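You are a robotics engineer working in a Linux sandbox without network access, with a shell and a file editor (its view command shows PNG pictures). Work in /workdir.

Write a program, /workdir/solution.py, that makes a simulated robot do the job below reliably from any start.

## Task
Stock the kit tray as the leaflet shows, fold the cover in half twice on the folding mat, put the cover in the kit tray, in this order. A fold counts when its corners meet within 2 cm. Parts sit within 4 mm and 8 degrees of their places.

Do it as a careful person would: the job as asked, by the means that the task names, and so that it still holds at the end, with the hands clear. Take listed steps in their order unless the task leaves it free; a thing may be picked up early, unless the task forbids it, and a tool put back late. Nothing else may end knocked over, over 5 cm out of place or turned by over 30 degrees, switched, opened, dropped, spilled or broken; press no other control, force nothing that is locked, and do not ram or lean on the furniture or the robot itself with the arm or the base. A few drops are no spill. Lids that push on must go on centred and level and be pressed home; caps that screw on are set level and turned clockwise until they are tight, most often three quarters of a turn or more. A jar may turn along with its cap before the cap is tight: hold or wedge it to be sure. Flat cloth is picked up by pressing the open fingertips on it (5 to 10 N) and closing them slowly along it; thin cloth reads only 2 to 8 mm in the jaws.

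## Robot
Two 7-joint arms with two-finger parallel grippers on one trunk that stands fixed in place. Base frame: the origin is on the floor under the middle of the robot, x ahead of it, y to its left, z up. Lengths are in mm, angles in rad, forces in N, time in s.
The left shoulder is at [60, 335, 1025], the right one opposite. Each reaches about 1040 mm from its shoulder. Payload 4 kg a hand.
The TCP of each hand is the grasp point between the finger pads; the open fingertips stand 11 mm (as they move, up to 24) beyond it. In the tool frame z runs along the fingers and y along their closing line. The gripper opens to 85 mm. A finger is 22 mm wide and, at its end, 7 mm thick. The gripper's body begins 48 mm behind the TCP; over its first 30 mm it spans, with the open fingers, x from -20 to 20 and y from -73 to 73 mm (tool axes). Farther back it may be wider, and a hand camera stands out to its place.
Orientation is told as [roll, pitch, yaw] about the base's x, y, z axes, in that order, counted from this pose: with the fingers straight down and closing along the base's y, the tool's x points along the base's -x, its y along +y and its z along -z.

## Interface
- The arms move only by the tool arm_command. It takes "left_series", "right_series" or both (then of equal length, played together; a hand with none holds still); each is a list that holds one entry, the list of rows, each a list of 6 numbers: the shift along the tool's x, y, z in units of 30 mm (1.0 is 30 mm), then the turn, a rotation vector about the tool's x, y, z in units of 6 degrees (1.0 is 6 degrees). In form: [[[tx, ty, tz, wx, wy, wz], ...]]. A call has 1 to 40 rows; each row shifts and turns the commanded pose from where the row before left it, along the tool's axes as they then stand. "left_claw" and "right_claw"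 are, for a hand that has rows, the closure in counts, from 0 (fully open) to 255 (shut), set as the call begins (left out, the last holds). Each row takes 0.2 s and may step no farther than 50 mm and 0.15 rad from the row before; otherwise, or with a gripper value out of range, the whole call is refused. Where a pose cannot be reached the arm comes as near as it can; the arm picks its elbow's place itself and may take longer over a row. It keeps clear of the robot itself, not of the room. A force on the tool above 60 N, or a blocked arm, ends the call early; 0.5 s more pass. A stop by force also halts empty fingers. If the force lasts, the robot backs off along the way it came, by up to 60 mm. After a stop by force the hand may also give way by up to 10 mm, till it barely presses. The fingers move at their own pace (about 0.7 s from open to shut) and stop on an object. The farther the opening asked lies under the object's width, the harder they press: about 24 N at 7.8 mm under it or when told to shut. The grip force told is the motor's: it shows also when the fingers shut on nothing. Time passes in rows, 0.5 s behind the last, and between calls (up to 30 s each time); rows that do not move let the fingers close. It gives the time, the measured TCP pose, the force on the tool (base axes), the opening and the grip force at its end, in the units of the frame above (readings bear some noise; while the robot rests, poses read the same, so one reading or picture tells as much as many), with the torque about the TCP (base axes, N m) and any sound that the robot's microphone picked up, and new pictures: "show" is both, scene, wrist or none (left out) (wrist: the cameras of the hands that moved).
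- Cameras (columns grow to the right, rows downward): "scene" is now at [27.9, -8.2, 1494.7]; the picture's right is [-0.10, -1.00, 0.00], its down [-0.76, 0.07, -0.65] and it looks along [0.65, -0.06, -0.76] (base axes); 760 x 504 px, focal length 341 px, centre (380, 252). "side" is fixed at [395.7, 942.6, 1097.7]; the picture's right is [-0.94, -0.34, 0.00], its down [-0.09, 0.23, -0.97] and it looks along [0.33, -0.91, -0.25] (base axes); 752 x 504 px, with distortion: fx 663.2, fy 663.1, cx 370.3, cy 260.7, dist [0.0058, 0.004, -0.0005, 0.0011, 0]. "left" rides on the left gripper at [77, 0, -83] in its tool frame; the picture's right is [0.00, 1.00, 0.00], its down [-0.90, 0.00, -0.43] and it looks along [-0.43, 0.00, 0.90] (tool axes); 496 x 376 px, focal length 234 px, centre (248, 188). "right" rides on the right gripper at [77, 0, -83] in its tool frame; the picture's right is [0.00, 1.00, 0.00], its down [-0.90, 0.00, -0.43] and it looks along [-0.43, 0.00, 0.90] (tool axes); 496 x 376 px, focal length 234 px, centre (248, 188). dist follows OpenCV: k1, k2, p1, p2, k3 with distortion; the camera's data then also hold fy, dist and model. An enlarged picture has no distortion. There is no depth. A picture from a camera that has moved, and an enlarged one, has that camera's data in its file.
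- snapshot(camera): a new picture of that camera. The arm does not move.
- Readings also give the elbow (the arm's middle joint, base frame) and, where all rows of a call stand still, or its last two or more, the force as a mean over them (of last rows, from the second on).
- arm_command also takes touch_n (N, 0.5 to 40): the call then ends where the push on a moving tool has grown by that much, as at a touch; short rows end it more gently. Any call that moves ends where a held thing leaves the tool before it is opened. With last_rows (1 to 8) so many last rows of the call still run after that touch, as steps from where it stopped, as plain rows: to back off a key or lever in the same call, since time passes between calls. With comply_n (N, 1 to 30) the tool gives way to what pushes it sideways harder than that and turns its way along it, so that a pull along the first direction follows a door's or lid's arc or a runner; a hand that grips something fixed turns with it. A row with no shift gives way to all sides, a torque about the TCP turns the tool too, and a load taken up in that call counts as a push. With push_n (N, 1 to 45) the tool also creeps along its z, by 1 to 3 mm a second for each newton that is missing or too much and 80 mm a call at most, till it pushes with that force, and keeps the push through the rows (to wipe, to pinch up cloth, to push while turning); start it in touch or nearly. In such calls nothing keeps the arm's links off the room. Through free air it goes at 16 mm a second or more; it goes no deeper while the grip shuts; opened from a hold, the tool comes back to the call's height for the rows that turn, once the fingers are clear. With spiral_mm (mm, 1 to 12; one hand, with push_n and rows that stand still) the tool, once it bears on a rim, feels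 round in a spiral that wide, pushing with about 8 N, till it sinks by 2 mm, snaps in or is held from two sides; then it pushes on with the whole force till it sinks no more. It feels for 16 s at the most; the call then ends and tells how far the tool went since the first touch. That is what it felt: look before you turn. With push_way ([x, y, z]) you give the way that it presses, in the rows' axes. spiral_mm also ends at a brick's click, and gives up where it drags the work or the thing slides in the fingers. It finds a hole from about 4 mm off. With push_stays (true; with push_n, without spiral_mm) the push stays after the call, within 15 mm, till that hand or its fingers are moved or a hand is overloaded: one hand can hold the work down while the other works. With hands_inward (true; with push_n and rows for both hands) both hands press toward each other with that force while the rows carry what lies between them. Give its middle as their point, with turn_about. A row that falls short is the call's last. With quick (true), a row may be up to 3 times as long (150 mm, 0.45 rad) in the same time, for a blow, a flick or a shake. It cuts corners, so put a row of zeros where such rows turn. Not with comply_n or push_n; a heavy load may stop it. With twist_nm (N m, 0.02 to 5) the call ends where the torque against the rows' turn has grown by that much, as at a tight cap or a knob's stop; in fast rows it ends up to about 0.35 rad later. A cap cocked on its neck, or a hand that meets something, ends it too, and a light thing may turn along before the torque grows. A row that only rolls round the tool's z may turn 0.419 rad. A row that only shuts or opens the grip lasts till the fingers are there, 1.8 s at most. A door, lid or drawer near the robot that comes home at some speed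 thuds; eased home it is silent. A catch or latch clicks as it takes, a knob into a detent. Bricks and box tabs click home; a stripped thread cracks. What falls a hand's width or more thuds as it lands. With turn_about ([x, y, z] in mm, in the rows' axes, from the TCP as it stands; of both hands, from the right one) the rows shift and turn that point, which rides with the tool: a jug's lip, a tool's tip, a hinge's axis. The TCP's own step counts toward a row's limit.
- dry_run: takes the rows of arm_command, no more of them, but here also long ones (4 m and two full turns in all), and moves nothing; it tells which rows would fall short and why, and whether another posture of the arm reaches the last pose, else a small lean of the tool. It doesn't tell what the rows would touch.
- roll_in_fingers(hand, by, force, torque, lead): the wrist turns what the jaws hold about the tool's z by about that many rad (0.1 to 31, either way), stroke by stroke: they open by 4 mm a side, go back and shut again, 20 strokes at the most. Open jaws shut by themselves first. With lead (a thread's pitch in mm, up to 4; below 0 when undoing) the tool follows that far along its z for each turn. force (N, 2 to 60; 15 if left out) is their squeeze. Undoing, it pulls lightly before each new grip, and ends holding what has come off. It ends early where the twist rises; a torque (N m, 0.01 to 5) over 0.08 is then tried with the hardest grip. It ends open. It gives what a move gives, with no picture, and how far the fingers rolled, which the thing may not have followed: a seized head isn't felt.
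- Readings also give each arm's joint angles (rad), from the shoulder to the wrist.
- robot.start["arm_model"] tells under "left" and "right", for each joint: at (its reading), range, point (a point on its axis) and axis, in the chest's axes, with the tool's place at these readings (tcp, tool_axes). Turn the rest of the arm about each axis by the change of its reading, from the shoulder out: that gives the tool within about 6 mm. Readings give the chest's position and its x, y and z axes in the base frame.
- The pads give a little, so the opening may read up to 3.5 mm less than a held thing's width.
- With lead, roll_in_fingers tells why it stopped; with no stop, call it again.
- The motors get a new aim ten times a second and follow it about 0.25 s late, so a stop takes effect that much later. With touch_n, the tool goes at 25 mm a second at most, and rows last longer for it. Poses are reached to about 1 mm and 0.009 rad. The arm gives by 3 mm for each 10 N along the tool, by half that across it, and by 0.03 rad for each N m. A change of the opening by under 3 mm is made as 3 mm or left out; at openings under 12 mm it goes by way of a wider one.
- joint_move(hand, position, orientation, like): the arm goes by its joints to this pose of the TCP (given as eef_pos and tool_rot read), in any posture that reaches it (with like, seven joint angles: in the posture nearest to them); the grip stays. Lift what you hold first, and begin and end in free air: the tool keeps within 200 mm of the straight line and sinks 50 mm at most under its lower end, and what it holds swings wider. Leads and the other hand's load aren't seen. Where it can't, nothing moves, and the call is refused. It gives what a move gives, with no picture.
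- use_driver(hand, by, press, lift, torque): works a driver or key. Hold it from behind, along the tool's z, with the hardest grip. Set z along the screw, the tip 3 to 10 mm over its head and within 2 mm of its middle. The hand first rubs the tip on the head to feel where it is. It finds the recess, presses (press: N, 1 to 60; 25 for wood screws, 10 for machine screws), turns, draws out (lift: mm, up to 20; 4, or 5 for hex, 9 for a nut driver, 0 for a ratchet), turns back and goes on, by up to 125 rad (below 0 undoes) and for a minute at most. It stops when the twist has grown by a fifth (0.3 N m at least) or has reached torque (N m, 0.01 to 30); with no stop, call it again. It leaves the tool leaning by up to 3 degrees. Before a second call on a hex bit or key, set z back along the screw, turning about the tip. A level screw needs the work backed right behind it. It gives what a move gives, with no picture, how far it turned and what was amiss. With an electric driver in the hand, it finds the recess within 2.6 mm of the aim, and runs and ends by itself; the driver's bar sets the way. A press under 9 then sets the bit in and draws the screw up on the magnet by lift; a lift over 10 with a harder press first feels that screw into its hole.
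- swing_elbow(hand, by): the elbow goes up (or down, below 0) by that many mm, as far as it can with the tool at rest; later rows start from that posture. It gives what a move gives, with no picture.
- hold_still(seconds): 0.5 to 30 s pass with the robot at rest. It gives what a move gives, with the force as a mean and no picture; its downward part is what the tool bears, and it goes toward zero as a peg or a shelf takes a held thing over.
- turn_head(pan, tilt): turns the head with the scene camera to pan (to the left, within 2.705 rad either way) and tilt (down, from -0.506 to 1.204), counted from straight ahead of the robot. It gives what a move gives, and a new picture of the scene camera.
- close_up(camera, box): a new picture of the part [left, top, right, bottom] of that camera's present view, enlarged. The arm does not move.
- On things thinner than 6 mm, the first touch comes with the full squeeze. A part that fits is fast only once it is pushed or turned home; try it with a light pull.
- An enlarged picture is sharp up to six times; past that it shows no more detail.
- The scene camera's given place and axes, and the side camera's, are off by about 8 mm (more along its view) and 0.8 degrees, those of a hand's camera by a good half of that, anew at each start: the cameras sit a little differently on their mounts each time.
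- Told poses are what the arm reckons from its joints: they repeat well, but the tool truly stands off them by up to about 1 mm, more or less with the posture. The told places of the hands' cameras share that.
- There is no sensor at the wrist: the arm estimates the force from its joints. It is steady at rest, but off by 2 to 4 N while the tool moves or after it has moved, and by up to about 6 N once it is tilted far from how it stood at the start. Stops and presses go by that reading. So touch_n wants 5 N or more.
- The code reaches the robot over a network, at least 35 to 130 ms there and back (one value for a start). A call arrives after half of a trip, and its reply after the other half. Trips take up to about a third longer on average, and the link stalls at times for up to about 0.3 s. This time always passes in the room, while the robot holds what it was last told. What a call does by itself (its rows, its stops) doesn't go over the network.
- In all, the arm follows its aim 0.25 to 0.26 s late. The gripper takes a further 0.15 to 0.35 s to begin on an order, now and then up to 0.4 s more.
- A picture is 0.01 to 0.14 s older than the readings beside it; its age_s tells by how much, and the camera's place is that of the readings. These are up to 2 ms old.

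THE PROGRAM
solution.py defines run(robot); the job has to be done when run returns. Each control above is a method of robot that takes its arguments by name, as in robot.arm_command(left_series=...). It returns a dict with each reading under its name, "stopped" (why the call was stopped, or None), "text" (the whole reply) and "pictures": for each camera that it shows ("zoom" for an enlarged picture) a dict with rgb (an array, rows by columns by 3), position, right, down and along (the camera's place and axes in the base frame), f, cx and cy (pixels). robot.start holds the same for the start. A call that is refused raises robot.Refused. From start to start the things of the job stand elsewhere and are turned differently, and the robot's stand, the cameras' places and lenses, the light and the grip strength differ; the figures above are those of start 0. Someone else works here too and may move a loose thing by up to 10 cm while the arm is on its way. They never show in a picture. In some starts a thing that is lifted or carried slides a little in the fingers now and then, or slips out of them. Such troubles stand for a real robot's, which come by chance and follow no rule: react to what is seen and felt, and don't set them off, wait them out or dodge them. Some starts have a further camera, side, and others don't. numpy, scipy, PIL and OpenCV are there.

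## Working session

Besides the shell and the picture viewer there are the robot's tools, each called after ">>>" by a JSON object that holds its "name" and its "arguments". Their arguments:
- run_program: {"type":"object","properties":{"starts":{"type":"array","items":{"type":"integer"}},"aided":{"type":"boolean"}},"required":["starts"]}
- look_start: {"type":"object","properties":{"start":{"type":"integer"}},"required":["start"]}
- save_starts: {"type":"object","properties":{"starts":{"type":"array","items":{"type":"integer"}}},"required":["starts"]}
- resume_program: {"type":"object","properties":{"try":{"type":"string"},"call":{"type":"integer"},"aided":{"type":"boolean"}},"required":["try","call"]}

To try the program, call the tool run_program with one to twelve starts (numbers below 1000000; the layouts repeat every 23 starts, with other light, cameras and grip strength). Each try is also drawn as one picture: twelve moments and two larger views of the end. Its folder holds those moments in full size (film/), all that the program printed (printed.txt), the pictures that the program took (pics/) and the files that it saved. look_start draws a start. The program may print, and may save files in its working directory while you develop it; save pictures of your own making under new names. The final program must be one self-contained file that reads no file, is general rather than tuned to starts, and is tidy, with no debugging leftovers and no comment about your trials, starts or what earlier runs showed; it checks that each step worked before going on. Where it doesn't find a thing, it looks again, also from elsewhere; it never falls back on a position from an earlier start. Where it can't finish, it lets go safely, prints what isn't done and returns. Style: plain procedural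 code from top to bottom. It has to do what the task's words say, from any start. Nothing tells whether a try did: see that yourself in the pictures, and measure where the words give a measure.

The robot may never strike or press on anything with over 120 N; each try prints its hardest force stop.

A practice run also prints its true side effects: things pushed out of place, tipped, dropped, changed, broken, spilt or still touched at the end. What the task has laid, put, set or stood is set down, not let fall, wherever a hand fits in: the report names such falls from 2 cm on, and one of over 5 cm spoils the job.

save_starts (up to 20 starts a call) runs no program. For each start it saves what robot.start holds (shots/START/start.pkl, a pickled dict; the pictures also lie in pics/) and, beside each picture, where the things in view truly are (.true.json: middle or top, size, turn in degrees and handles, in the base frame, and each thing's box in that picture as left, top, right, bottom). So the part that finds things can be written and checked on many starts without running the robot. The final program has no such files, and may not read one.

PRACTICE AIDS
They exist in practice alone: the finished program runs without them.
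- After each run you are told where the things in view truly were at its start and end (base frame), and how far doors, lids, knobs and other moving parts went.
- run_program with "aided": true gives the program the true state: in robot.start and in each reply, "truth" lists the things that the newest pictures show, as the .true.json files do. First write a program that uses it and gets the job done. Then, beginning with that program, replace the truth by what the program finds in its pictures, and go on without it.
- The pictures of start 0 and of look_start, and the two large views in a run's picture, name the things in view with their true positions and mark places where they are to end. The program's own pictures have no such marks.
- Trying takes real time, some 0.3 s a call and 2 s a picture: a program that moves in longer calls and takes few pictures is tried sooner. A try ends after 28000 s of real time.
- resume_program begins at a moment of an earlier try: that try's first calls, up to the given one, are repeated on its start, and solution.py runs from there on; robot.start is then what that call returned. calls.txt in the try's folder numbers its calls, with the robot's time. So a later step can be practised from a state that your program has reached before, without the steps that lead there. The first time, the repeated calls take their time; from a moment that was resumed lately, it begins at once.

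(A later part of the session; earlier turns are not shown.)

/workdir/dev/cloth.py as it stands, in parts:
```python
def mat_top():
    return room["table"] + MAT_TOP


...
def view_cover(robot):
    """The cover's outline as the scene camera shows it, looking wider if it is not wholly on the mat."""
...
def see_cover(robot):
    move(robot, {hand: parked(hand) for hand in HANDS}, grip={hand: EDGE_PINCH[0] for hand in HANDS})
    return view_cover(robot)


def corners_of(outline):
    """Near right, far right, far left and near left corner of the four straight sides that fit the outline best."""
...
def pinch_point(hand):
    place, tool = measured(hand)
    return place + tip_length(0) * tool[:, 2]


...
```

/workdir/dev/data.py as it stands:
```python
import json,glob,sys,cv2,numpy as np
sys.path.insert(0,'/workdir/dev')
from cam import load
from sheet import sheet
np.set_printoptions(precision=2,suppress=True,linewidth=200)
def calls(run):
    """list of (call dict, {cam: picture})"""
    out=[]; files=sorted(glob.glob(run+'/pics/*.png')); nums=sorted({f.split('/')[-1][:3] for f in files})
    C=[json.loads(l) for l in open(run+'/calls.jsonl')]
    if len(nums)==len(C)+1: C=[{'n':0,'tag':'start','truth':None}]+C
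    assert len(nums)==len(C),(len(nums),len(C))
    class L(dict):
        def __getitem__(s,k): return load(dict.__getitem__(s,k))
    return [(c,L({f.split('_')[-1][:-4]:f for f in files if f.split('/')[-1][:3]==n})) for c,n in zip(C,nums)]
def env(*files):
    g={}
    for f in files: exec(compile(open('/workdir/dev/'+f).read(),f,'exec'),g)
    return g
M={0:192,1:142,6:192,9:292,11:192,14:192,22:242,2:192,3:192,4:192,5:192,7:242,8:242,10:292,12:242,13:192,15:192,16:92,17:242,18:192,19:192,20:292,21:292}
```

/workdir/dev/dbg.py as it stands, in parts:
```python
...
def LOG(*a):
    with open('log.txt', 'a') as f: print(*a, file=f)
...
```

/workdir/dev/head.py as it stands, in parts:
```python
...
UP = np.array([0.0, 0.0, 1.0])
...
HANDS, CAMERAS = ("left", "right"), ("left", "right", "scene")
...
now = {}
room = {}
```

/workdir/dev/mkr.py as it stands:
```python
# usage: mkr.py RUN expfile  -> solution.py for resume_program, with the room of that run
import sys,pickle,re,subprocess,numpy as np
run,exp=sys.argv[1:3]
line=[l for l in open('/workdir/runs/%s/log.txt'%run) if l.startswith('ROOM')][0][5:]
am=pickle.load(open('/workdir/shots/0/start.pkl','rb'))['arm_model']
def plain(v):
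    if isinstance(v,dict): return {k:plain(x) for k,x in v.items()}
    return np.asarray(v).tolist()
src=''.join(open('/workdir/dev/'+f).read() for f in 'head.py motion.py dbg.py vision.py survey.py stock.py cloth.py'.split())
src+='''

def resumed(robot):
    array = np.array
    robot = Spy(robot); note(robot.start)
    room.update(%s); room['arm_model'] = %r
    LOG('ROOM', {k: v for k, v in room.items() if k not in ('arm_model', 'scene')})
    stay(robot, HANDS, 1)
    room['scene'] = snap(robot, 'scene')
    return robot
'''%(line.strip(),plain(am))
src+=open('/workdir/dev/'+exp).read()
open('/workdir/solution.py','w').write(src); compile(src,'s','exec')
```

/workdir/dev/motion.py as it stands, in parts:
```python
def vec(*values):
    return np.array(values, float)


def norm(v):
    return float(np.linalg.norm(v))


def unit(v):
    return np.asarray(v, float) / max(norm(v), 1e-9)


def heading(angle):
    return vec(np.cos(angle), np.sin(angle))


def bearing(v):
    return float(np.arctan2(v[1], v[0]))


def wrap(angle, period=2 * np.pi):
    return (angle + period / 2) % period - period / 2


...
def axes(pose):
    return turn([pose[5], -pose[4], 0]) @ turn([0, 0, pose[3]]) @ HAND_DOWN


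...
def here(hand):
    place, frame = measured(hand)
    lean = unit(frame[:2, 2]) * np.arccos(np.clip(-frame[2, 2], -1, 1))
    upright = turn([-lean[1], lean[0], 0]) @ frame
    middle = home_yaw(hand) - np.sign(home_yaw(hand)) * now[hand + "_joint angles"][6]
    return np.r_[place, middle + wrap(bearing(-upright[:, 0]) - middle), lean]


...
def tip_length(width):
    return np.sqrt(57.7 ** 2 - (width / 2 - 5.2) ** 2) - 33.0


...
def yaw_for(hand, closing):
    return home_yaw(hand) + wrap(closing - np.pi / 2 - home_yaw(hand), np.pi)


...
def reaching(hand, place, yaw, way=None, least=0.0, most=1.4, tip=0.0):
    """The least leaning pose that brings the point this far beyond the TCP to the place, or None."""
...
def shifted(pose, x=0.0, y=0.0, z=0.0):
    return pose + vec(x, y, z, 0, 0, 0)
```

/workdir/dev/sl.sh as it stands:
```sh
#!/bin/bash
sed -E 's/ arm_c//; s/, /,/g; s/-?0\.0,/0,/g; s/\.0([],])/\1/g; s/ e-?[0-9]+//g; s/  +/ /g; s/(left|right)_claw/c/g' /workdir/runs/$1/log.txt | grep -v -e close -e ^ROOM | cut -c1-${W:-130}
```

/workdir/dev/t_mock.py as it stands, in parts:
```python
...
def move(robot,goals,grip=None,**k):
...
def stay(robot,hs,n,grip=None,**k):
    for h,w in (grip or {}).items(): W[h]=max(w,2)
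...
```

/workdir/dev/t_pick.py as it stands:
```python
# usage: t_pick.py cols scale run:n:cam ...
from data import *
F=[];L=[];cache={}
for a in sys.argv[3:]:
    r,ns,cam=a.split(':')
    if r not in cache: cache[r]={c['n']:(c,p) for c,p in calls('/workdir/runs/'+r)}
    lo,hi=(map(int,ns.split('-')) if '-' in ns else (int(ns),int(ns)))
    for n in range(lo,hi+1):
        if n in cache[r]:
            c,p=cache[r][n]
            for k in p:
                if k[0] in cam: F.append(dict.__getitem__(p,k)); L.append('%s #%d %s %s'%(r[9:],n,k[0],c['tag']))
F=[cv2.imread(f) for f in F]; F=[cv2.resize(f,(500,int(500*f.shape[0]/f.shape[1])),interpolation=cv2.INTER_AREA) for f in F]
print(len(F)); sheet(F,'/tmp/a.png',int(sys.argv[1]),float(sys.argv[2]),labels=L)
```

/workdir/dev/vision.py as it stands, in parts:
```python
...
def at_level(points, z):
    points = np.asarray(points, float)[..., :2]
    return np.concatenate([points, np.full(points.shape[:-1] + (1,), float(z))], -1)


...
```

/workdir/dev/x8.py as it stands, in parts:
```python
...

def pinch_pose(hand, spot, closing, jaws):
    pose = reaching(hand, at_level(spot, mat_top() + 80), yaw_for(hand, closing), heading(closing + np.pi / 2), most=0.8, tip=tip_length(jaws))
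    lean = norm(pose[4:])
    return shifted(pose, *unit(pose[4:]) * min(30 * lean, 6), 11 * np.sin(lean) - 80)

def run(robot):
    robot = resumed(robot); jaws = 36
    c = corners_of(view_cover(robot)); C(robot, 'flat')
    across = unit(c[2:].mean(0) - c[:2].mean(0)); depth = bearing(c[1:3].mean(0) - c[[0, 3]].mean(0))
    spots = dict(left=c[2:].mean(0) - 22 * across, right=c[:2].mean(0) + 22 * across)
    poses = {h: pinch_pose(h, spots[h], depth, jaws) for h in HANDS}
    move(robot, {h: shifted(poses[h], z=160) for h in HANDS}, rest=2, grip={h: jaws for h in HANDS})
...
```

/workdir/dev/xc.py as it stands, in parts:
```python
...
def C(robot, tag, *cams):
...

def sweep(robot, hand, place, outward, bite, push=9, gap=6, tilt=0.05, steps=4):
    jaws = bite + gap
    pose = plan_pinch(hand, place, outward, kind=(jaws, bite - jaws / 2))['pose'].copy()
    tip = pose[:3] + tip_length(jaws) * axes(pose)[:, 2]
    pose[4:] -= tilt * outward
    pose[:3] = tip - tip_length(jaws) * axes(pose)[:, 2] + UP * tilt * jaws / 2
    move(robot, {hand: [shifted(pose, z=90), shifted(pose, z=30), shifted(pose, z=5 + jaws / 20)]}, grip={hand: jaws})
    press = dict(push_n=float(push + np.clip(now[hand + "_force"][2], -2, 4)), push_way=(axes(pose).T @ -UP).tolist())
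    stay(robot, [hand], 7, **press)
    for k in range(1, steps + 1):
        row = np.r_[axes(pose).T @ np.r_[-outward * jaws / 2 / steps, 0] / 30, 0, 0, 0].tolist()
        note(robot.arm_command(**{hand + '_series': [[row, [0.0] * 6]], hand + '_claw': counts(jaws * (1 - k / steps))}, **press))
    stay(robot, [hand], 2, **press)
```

View /tmp/a.png

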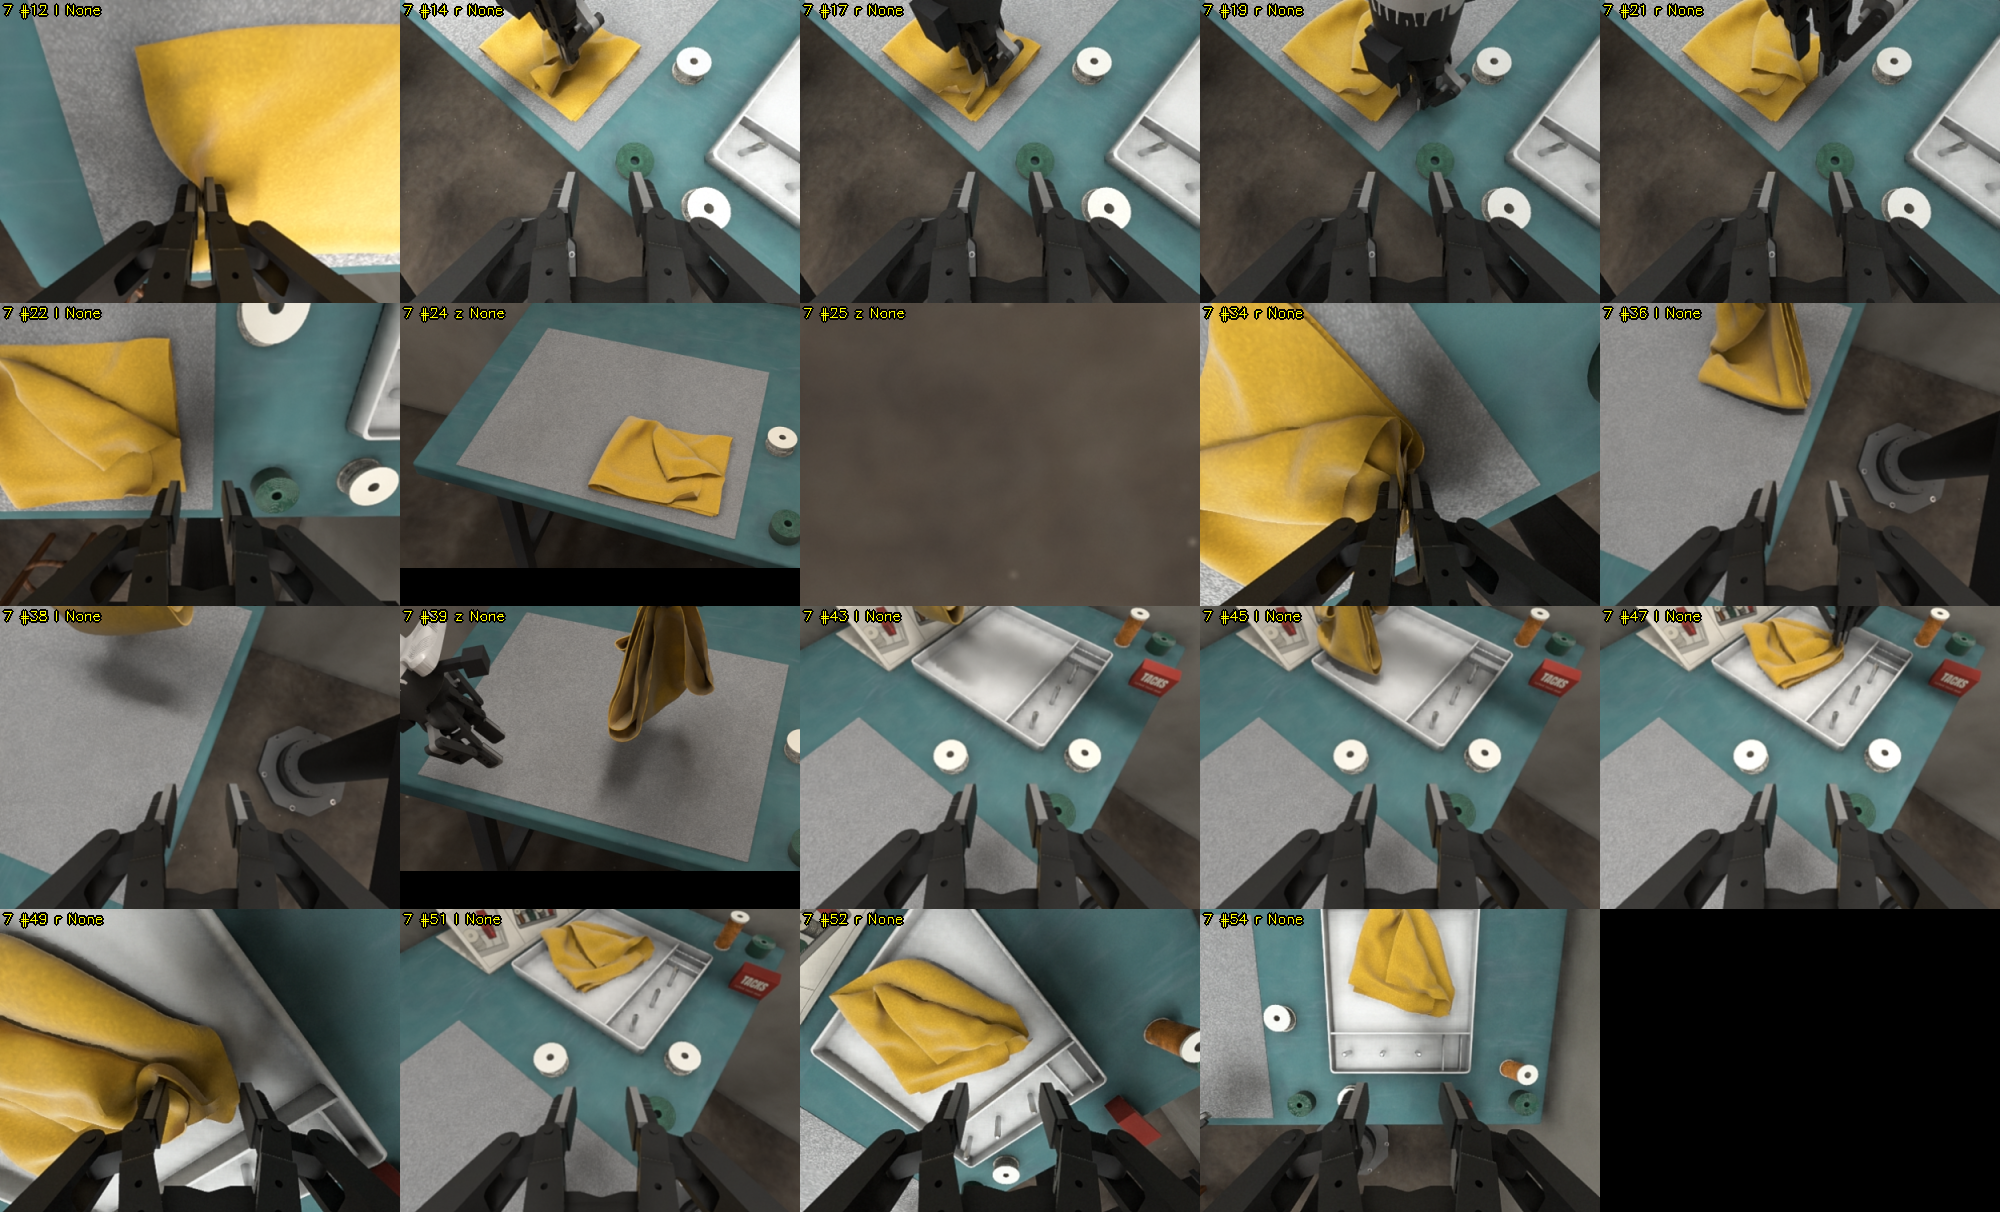

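```bash
cd /workdir
python - <<'E'
s=open('dev/xc.py').read()
s=s.replace("def sweep(robot, hand, place, outward, bite, push=9, gap=6, tilt=0.05, steps=4):","def sweep(robot, hand, place, outward, bite, push=9, gap=6, tilt=0.05, steps=4, yaw=None):")
s=s.replace("    tip = pose[:3] +","    if yaw is not None: pose[3] = yaw + wrap(pose[3] - yaw, np.pi)\n    tip = pose[:3] +")
s+='''
def pinch_pose(hand, spot, closing, jaws):
    pose = reaching(hand, at_level(spot, mat_top() + 80), yaw_for(hand, closing), heading(closing + np.pi / 2), most=0.8, tip=tip_length(jaws))
    lean = norm(pose[4:])
    return shifted(pose, *unit(pose[4:]) * min(30 * lean, 6), 11 * np.sin(lean) - 80)

def tip_pose(point, yaw, lean):
    pose = np.r_[point, yaw, lean]
    pose[:3] -= tip_length(0) * axes(pose)[:, 2]
    return pose
'''
open('dev/xc.py','w').write(s)
E
cat dev/xc.py > dev/x10.py; cat >> dev/x10.py <<'E'

def run(robot):
    robot = resumed(robot); jaws = 36; bite = 34; OFF = 11
    c = corners_of(view_cover(robot)); C(robot, 'strip')
    along = unit(c[2:].mean(0) - c[:2].mean(0)); depth = vec(along[1], -along[0])
    near_mid, far_mid = c[[0, 3]].mean(0) + 4 * depth, c[[1, 2]].mean(0)
    far_mid += along * ((near_mid - far_mid) @ along)
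    sweep(robot, 'right', near_mid + OFF * along, -depth, bite, yaw=-4.7); C(robot, 'swept', 'right')
    R = pinch_point('right'); ry = here('right')[3]
    move(robot, {'right': tip_pose(R + 6 * UP, ry, 0.7 * depth)}); C(robot, 'leaned', 'right')
    pose = pinch_pose('left', far_mid - 12 * depth, bearing(along), jaws)
    move(robot, {'left': [shifted(pose, y=100, z=160), shifted(pose, z=40), shifted(pose, z=8)]}, grip={'left': jaws})
    press = dict(push_n=float(8 + np.clip(now["left_force"][2], -2, 4)), push_way=(axes(pose).T @ -UP).tolist())
    stay(robot, ['left'], 7, **press)
    stay(robot, ['left'], 4, grip={'left': 0}, **press); C(robot, 'pinched', 'left', 'right')
    L = pinch_point('left'); ly = here('left')[3]; centre = (L[:2] + R[:2]) / 2; half = (L - R)[:2] @ depth / 2
    LOG('C', L, R)
    def pair(*points):
        out = {'left': [], 'right': []}
        for x, y, z, a, lean in points:
            d = heading(bearing(depth) + a)
            out['left'].append(tip_pose(at_level(vec(x, y) + half * d, mat_top() + z), ly + a, vec(0, 0)))
            out['right'].append(tip_pose(at_level(vec(x, y) - half * d + OFF * vec(-d[1], d[0]), mat_top() + z + 8), ry + a, lean * d))
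        return out
    q = np.pi / 2 - bearing(depth); near = room['mat'][0] - 210; m = room['mat'][1] - 100
    move(robot, pair((*centre, 120, 0, 0.7)), step=20); C(robot, 'half', 'z')
    move(robot, pair((*centre, 245, 0, 0.7)), step=20); C(robot, 'up', 'z')
    move(robot, pair((centre[0], m, 245, q / 3, 0.7), (centre[0] - 50, m, 245, 2 * q / 3, 0.6), (near - 70, m, 245, q, 0.5), (near - 70, m, 120, q, 0.5)), step=25); C(robot, 'front', 'z')
    move(robot, pair((near + 90, m, 50, q, 0.5), (near + 205, m, 22, q, 0.5), (near + 230, m, 12, q, 0.5)), step=20); C(robot, 'laid', 'z', 'right')
    stay(robot, HANDS, 3, grip={'left': 30, 'right': 30}); C(robot, 'open', 'left', 'right')
    move(robot, pair((near + 230, m, 110, q, 0.5))); C(robot, 'free', 'left', 'right')
    LOG('C', corners_of(see_cover(robot)).astype(int).tolist())
E
python dev/mkr.py 011_start7 x10.py
```

```text
(no output)
```

>>> {"name": "resume_program", "arguments": {"try": "019_start7", "call": 108, "aided": true}}

```text
start 7: the program ran to its end; ended at 224 s after 36 calls; force stops 0; side effects: none; picture: runs/021_start7/film.png
truly, at the start (base frame, mm): thread spool middle [624.0, -535.0, 773.0], turned 140.0 degrees; webbing coil middle [547.0, -82.0, 752.0], turned 168.0 degrees; piping reel middle [730.0, -52.0, 752.0], turned 36.0 degrees; webbing coil middle [549.0, -569.0, 752.0], turned 12.0 degrees; piping reel middle [559.0, -190.0, 752.0], turned 18.0 degrees; tack box middle [526.0, -433.0, 762.0], turned -82.0 degrees; cover middle [698.0, 254.0, 765.0], its own corners [[785.0, 289.0, 743.0], [751.0, 159.0, 743.0], [726.0, 219.0, 788.0], [634.0, 323.0, 743.0]], 21% lying open; kit tray top [818.0, -298.0, 744.0], turned -90.0 degrees
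truly, at the end (base frame, mm): thread spool middle [624.0, -535.0, 773.0], turned 140.0 degrees; webbing coil middle [547.0, -82.0, 752.0], turned 168.0 degrees; piping reel middle [730.0, -52.0, 752.0], turned 36.0 degrees; webbing coil middle [549.0, -569.0, 752.0], turned 12.0 degrees; piping reel middle [559.0, -190.0, 752.0], turned 18.0 degrees; tack box middle [526.0, -433.0, 762.0], turned -82.0 degrees; cover middle [602.0, 105.0, 761.0], its own corners [[568.0, 31.0, 743.0], [519.0, 272.0, 748.0], [580.0, 16.0, 744.0], [579.0, -21.0, 758.0]], 25% lying open; folding mat top [718.0, 242.0, 742.0], turned -90.0 degrees; kit tray top [818.0, -298.0, 744.0], turned -90.0 degrees; kit tray middle [778.0, -298.0, 765.0], turned -90.0 degrees
```

```bash
cd /workdir; dev/sl.sh 021_start7 | grep -E '^(==|C|   !)' ; cd dev; python t_pick.py 5 0.8 021_start7:5-90:lrz
```

```text
C strip 36.5 35.9 [[541,28,743],[539,444,743],[536,443,744],[540,29,744]] [1,3,414,415,415,416]
C swept 36.5 2.5 [[539,30,744],[539,443,743],[536,440,744],[534,38,744]] [4,9,402,405,410,413]
C leaned 36.5 2.5 [[539,30,744],[538,442,743],[535,437,744],[533,41,744]] [5,12,396,401,407,412]
C pinched 8.7 2.5 [[542,32,744],[547,440,743],[547,435,745],[538,42,744]] [5,10,393,398,403,408]
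C [696.94 232.4 744.24] [567.76 257.56 745.61]
C half 0.0 2.5 [[544,33,746],[548,440,743],[533,414,743],[522,67,743]] [30,40,347,373,381,407]
C up 0.0 2.5 [[544,33,746],[548,440,743],[591,270,845],[563,293,808]] [51,161,202,261,267,407]
C front 0.0 2.5 [[544,33,746],[526,279,752],[462,54,711],[416,33,682]] [58,91,143,237,246,278]
C laid 0.0 2.5 [[568,31,743],[519,272,748],[580,17,744],[580,-21,759]] [18,40,55,245,262,299]
C open 30.0 30.4 [[568,31,743],[519,272,748],[580,16,744],[580,-21,758]] [19,39,55,245,263,299]
C free 30.0 30.4 [[568,31,743],[519,272,748],[580,16,744],[579,-21,758]] [19,39,55,245,263,299]
C [[579,-27],[755,58],[526,311],[494,174]]
14
```

View /tmp/a.png

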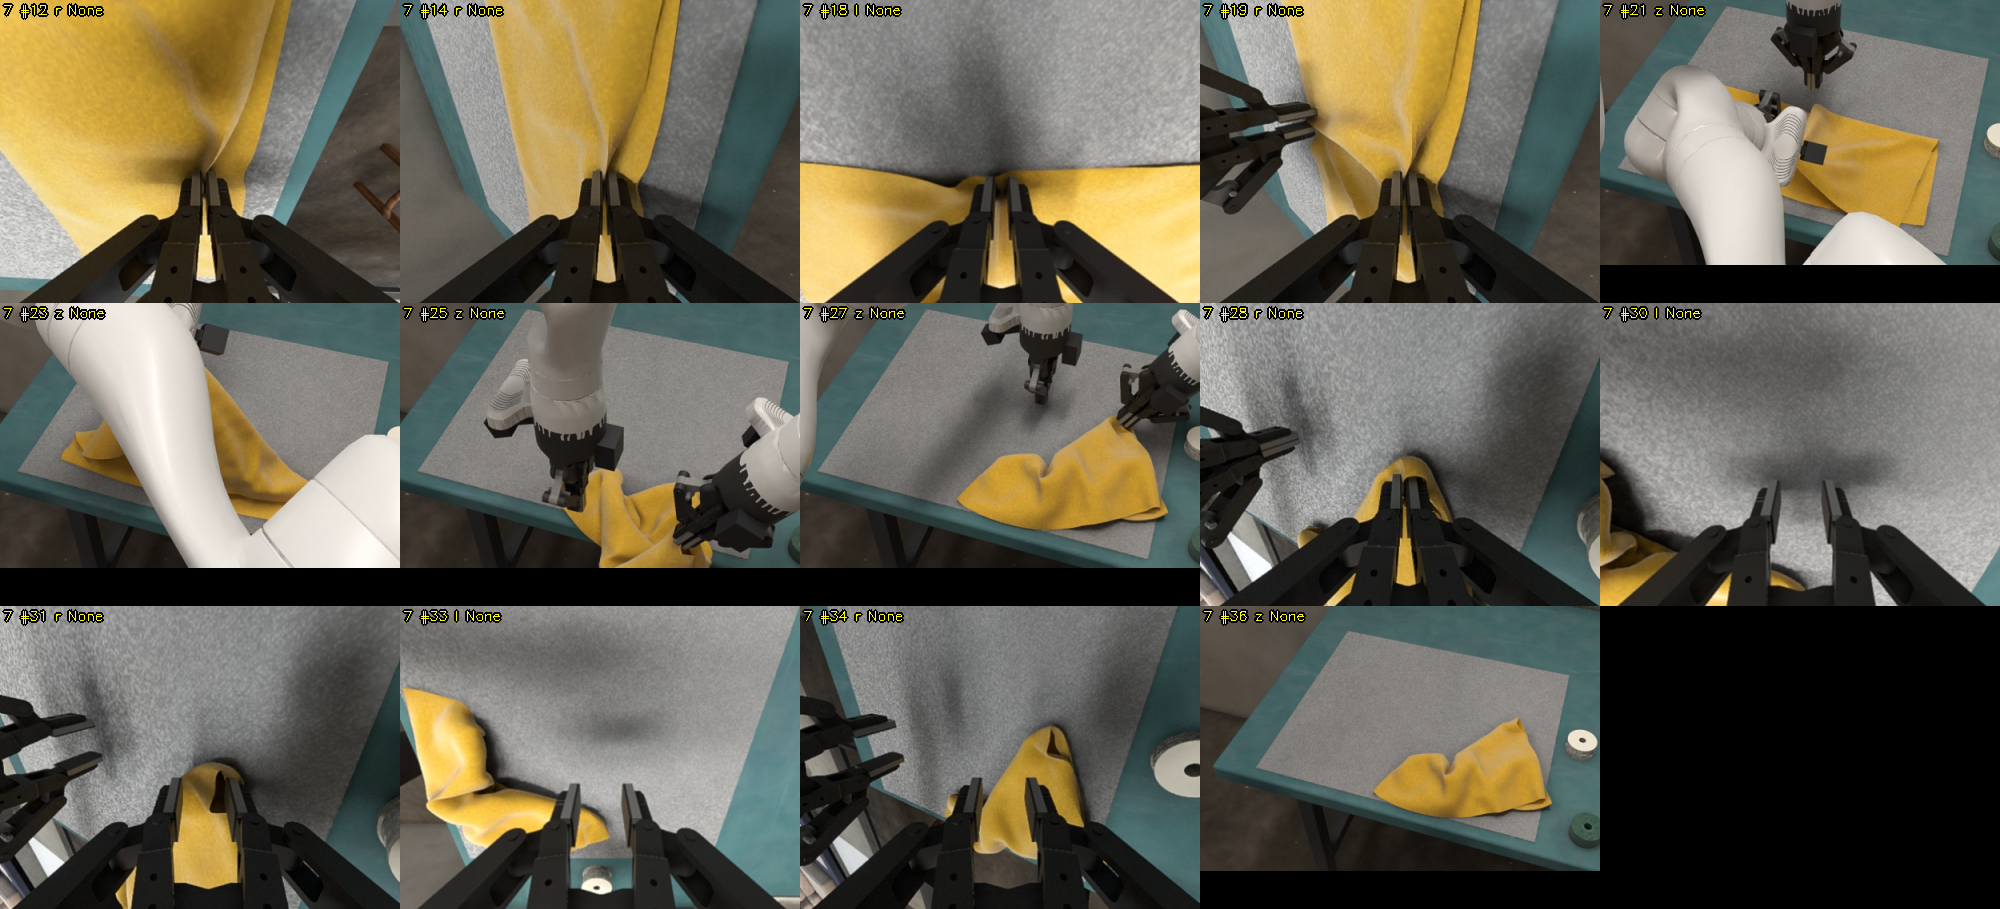

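```bash
cd /workdir; ls; ls dev; wc -l dev/*.py
```

```text
__pycache__
dev
pics
runs
shots
solution.py
start0
view
BA007.pkl
E007.pkl
base0.py
base1.py
box.pkl
cam.py
cl.sh
cloth.py
data.py
dbg.py
exp2.py
exp3.py
exp4.py
exp5.py
exp_common.py
head.py
kin.py
lg.sh
mk.sh
mkr.py
motion.py
sheet.py
sl.sh
stock.py
survey.py
t_ba.py
t_box.py
t_box2.py
t_cal.py
t_coarse.py
t_col.py
t_fing.py
t_mock.py
t_peg.py
t_pick.py
t_pinch.py
t_pinch2.py
t_plan.py
t_red.py
t_sheet.py
t_tips.py
t_tray.py
vision.py
x1.py
x10.py
x2.py
x3.py
x4.py
x5.py
x6.py
x7.py
x8.py
x9.py
xc.py
    41 dev/base0.py
    98 dev/base1.py
    15 dev/cam.py
   373 dev/cloth.py
    19 dev/data.py
    43 dev/dbg.py
    44 dev/exp2.py
    24 dev/exp3.py
    11 dev/exp4.py
    25 dev/exp5.py
    57 dev/exp_common.py
    37 dev/head.py
    19 dev/kin.py
    22 dev/mkr.py
   184 dev/motion.py
    18 dev/sheet.py
   278 dev/stock.py
    72 dev/survey.py
    24 dev/t_ba.py
    18 dev/t_box.py
    18 dev/t_box2.py
    23 dev/t_cal.py
    19 dev/t_coarse.py
    18 dev/t_col.py
    17 dev/t_fing.py
    35 dev/t_mock.py
    27 dev/t_peg.py
    14 dev/t_pick.py
    25 dev/t_pinch.py
    20 dev/t_pinch2.py
    20 dev/t_plan.py
    16 dev/t_red.py
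    11 dev/t_sheet.py
    14 dev/t_tips.py
    23 dev/t_tray.py
   319 dev/vision.py
    44 dev/x1.py
    68 dev/x10.py
    40 dev/x2.py
    30 dev/x3.py
    58 dev/x4.py
    46 dev/x5.py
    46 dev/x6.py
    46 dev/x7.py
    63 dev/x8.py
    63 dev/x9.py
    36 dev/xc.py
  2581 total
```

```bash
cd /workdir/dev; cat head.py motion.py dbg.py
```

```text
"""Stock the kit tray, spread the cover, fold it twice and lay it in the tray.

Lengths are in mm, angles in rad. A hand pose is [x, y, z, yaw, lean_x, lean_y], where the lean
points the way in which the fingers tip out of the vertical. A frame on the table is [x, y, yaw].
"""
import cv2
import numpy as np
from scipy.ndimage import minimum_filter1d
from scipy.optimize import least_squares
from scipy.spatial.transform import Rotation

UP = np.array([0.0, 0.0, 1.0])
HAND_DOWN = np.diag([-1.0, 1.0, -1.0])
SHOULDER = {"left": np.array([60.0, 335.0, 1025.0]), "right": np.array([60.0, -335.0, 1025.0])}
UPPER_ARM, FOREARM, WRIST_TO_TCP = 421.0, 314.4, 309.5
WORKSPACE = (300, -950), (1350, 800)
HANDS, CAMERAS = ("left", "right"), ("left", "right", "scene")

MAT_SIZE, MAT_TOP = np.array([420.0, 500.0]), 2.0
TRAY_SIZE, TRAY_RIM, TRAY_FLOOR = np.array([320.0, 290.0]), 27.2, 4.0
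PEG_ROW, PEG_TOP, HOLE = -118.0, 49.5, 6.0
BOX_LENGTH = 70.0
# The tray's walls, ribs and pegs in its own frame: centre x and y, half sizes, height over the table.
TRAY_BLOCKS = np.array([(x, 0, 2, 145, TRAY_RIM) for x in (-158, -78, 158)] + [(0, y, 160, 2, TRAY_RIM) for y in (-143, 143)]
                       + [(PEG_ROW, y, 38, 1.5, 18) for y in (-126, -90)] + [(PEG_ROW, y, 4, 4, PEG_TOP) for y in (108, 36, -36)])
# Width across the jaws, height, and height of the fingertips over the part's foot when it is held.
PARTS = {"spool": (37.0, 66.0, 36.0), "coil": (50.0, 24.0, 9.0), "reel": (50.0, 25.0, 9.0), "box": (30.0, 45.0, 24.0)}
# The leaflet's steps: part, its place along the row of pegs, and its foot's height over the tray's floor.
KIT = [("spool", 108.0, 0.0), ("coil", 36.0, 0.0), ("reel", -36.0, 0.0),
       ("coil", 36.0, 24.0), ("reel", -36.0, 25.0), ("box", -108.0, 0.0)]
COVER_SIZE = np.array([344.0, 412.0])
# A pinch: how far the jaws open, and how far inside the edge their middle stands.
EDGE_PINCH = 36.0, 9.0
CHANCE = np.random.default_rng(1)

now = {}
room = {}


def vec(*values):
    return np.array(values, float)


def norm(v):
    return float(np.linalg.norm(v))


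def unit(v):
    return np.asarray(v, float) / max(norm(v), 1e-9)


def heading(angle):
    return vec(np.cos(angle), np.sin(angle))


def bearing(v):
    return float(np.arctan2(v[1], v[0]))


def wrap(angle, period=2 * np.pi):
    return (angle + period / 2) % period - period / 2


def turn(rotvec):
    return cv2.Rodrigues(np.array(rotvec, float))[0]


def axes(pose):
    return turn([pose[5], -pose[4], 0]) @ turn([0, 0, pose[3]]) @ HAND_DOWN


def home_yaw(hand):
    return np.pi if hand == "left" else -np.pi


def measured(hand):
    return (np.array(now[hand + "_eef_pos"], float),
            Rotation.from_euler("xyz", now[hand + "_tool_rot"]).as_matrix() @ HAND_DOWN)


def here(hand):
    place, frame = measured(hand)
    lean = unit(frame[:2, 2]) * np.arccos(np.clip(-frame[2, 2], -1, 1))
    upright = turn([-lean[1], lean[0], 0]) @ frame
    middle = home_yaw(hand) - np.sign(home_yaw(hand)) * now[hand + "_joint angles"][6]
    return np.r_[place, middle + wrap(bearing(-upright[:, 0]) - middle), lean]


def opening(hand):
    return now[hand + "_gripper_width"]


def tip_length(width):
    return np.sqrt(57.7 ** 2 - (width / 2 - 5.2) ** 2) - 33.0


def counts(width):
    return int(np.clip(round(255 * (1 - width / 85.0)), 0, 255))


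def yaw_for(hand, closing):
    return home_yaw(hand) + wrap(closing - np.pi / 2 - home_yaw(hand), np.pi)


def forearm_way(hand, wrist):
    span, along = norm(wrist - SHOULDER[hand]), unit(wrist - SHOULDER[hand])
    at_wrist = np.arccos(np.clip((span ** 2 + FOREARM ** 2 - UPPER_ARM ** 2) / (2 * span * FOREARM), -1, 1))
    return np.cos(at_wrist) * along - np.sin(at_wrist) * unit(UP - along[2] * along)


def within_reach(hand, pose):
    fingers = axes(pose)[:, 2]
    wrist = pose[:3] - WRIST_TO_TCP * fingers
    return 300 < norm(wrist - SHOULDER[hand]) < 722 and forearm_way(hand, wrist) @ fingers > np.cos(1.8)


def reaching(hand, place, yaw, way=None, least=0.0, most=1.4, tip=0.0):
    """The least leaning pose that brings the point this far beyond the TCP to the place, or None."""
    outward = unit((place - SHOULDER[hand])[:2])
    way = outward if way is None else way * np.copysign(1, way @ outward)
    for lean in np.arange(least, most, 0.02):
        pose = np.r_[place, yaw, lean * way]
        pose[:3] -= tip * axes(pose)[:, 2]
        if within_reach(hand, pose):
            return pose
    return None


def arm_frames(hand, joints):
    model = room["arm_model"][hand]
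    frame, shift, points, lines = np.eye(3), np.array(now["chest position"], float), [], []
    for point, axis, change in zip(np.array(model["point"]), model["axis"], joints - np.array(model["at"])):
        points.append(frame @ point + shift)
        lines.append(frame @ axis)
        step = turn(unit(axis) * change)
        shift, frame = shift + frame @ (point - step @ point), frame @ step
    return frame @ model["tcp"] + shift, frame @ np.transpose(model["tool_axes"]), np.array(points), np.array(lines)


def follow(hand, joints, pose):
    for _ in range(3):
        place, frame, points, lines = arm_frames(hand, joints)
        error = np.r_[(pose[:3] - place) / 1000, Rotation.from_matrix(axes(pose) @ frame.T).as_rotvec()]
        jacobian = np.r_[np.cross(lines, place - points).T / 1000, lines.T]
        joints = joints + jacobian.T @ np.linalg.solve(jacobian @ jacobian.T + 1e-4 * np.eye(6), error)
    return joints


def elbow_sag(hand, joints):
    points = arm_frames(hand, joints)[2]
    along = unit(points[5] - points[1])
    elbow = points[3] - points[1]
    elbow -= (elbow @ along) * along
    return (unit(UP - along[2] * along) * norm(elbow) - elbow)[2], points[3]


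def rows_before_elbow_strays(hand, path):
    joints = np.array(now[hand + "_joint angles"], float)
    for done, pose in enumerate(path):
        joints = follow(hand, joints, pose)
        sag, elbow = elbow_sag(hand, joints)
        if sag > 110 or (sag > 8 and elbow[1] < room["wall"] + 120):
            return done
    return len(path)


def note(reply):
    now.update(reply)
    return reply


def rows_along(hand, path):
    place, frame = measured(hand)
    rows = []
    for pose in path:
        spin = Rotation.from_matrix(frame.T @ axes(pose)).as_rotvec()
        rows.append(np.r_[frame.T @ (pose[:3] - place) / 30, np.degrees(spin) / 6].tolist())
        place, frame = pose[:3], axes(pose)
    return rows


def move(robot, goals, step=42.0, rest=0, grip=None, **options):
    goals = {hand: np.atleast_2d(poses) for hand, poses in goals.items()}
    paths = {hand: [here(hand)] for hand in goals}
    for leg in range(max(len(poses) for poses in goals.values())):
        changes = {hand: poses[min(leg, len(poses) - 1)] - paths[hand][-1] for hand, poses in goals.items()}
        count = 1 + int(max(max(norm(c[:3]) / step, (abs(c[3]) + norm(c[4:])) / 0.135) for c in changes.values()))
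        for hand, change in changes.items():
            paths[hand] += list(paths[hand][-1] + np.outer(np.arange(1, count + 1) / count, change))
    paths = {hand: path[1:] + [path[-1]] * rest for hand, path in paths.items()}
    options.update({hand + "_claw": counts(width) for hand, width in (grip or {}).items()})
    raised = False
    while True:
        clear = {hand: rows_before_elbow_strays(hand, path[:40]) for hand, path in paths.items()}
        left = len(next(iter(paths.values())))
        count = min(clear.values())
        if not raised and count < min(left, 40):
            for hand in paths:
                if clear[hand] < min(left, 40) and elbow_sag(hand, now[hand + "_joint angles"])[0] > 3:
                    note(robot.swing_elbow(hand=hand, by=300))
            raised = True
            continue
        count = max(count, 1)
        series = {hand + "_series": [rows_along(hand, path[:count])] for hand, path in paths.items()}
        if note(robot.arm_command(**series, **options))["stopped"]:
            return False
        if any(norm(here(hand)[:3] - path[count - 1][:3]) > 15 or abs(here(hand)[3] - path[count - 1][3]) > 0.15
               for hand, path in paths.items()):
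            return False
        if count == left:
            return True
        paths, raised = {hand: path[count:] for hand, path in paths.items()}, False


def stay(robot, hands, rows, grip=None, **options):
    options.update({hand + "_claw": counts(width) for hand, width in (grip or {}).items()})
    return note(robot.arm_command(**{hand + "_series": [[[0.0] * 6] * rows] for hand in hands}, **options))


def shifted(pose, x=0.0, y=0.0, z=0.0):
    return pose + vec(x, y, z, 0, 0, 0)


import time as _time, pickle as _pickle, json as _json
np.set_printoptions(precision=2, suppress=True, linewidth=220)
_D = {'n': 0, 'truth': {}}
def LOG(*a):
    with open('log.txt', 'a') as f: print(*a, file=f)
def cover():
    return _D['truth'].get('cover')
class Spy:
    def __init__(s, robot):
        s._r = robot; s.start = robot.start; s.Refused = robot.Refused
        for t in robot.start.get('truth') or []: _D['truth'][t['name']] = t
    def __getattr__(s, name):
        def call(**kw):
            _D['n'] += 1
            r = getattr(s._r, name)(**kw)
            hs = [h for h in ('left', 'right') if h + '_series' in kw or kw.get('hand') == h]
            o = {k: (round(v, 2) if isinstance(v, float) else v) for k, v in kw.items() if not k.endswith('_series') and k != 'push_way'}
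            n = [len(kw[k][0]) for k in kw if k.endswith('_series')][:1]
            (hs or name == 'close_up') and LOG('#%d' % _D['n'], r.get('t', ''), name[:5], *n, *['%s=%s' % a for a in o.items()], *['|%s %s r%s F%s w%s e%d' % (h[0], r[h + '_eef_pos'], np.round(r[h + '_tool_rot'], 2).tolist(), r[h + '_force'], r[h + '_gripper_width'], r[h + '_elbow'][1]) for h in hs if h + '_eef_pos' in r])
            if hs:
                for l in r['text'].split('\n'):
                    if not l.startswith(('t:', 'left_', 'right_', 'chest', 'head', 'left joints', 'right joints')): LOG('   !', l)
            for t in r.get('truth') or []: _D['truth'][t['name']] = t
            _D['all'] = r.get('truth')
            if room.get('held') and r.get('truth'):
                pl, fr = measured('right')
                for t in r['truth']:
                    if t['name'].endswith(room['held']['kind']) and norm(np.array(t['centre']) - pl) < 70: LOG('      inhand', fr.T @ (np.array(t['centre']) - pl), t['centre'], 'tilt', t.get('tilt'))
            c = cover()
            if c and c['own_corners'] != _D.get('lastc'):
                _D['lastc'] = c['own_corners']
                LOG('      cover', np.array(c['own_corners']).astype(int).tolist(), c['lies_open'], c['top_z'])
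            if r.get('pictures'):
                with open('calls.jsonl', 'a') as f:
                    print(_json.dumps({'n': _D['n'], 'cams': list(r['pictures']), 'truth': r.get('truth'), 'tag': _D.get('tag'), 'now': {k: v for k, v in {**now, **r}.items() if k.startswith(('left_', 'right_'))}}), file=f)
            return r
        return call
def TAG(*a):
    _D['tag'] = ' '.join(map(str, a)); LOG('==', *a)
def SHOW(robot, *hands):
    for h in hands: robot.snapshot(camera=h)
```

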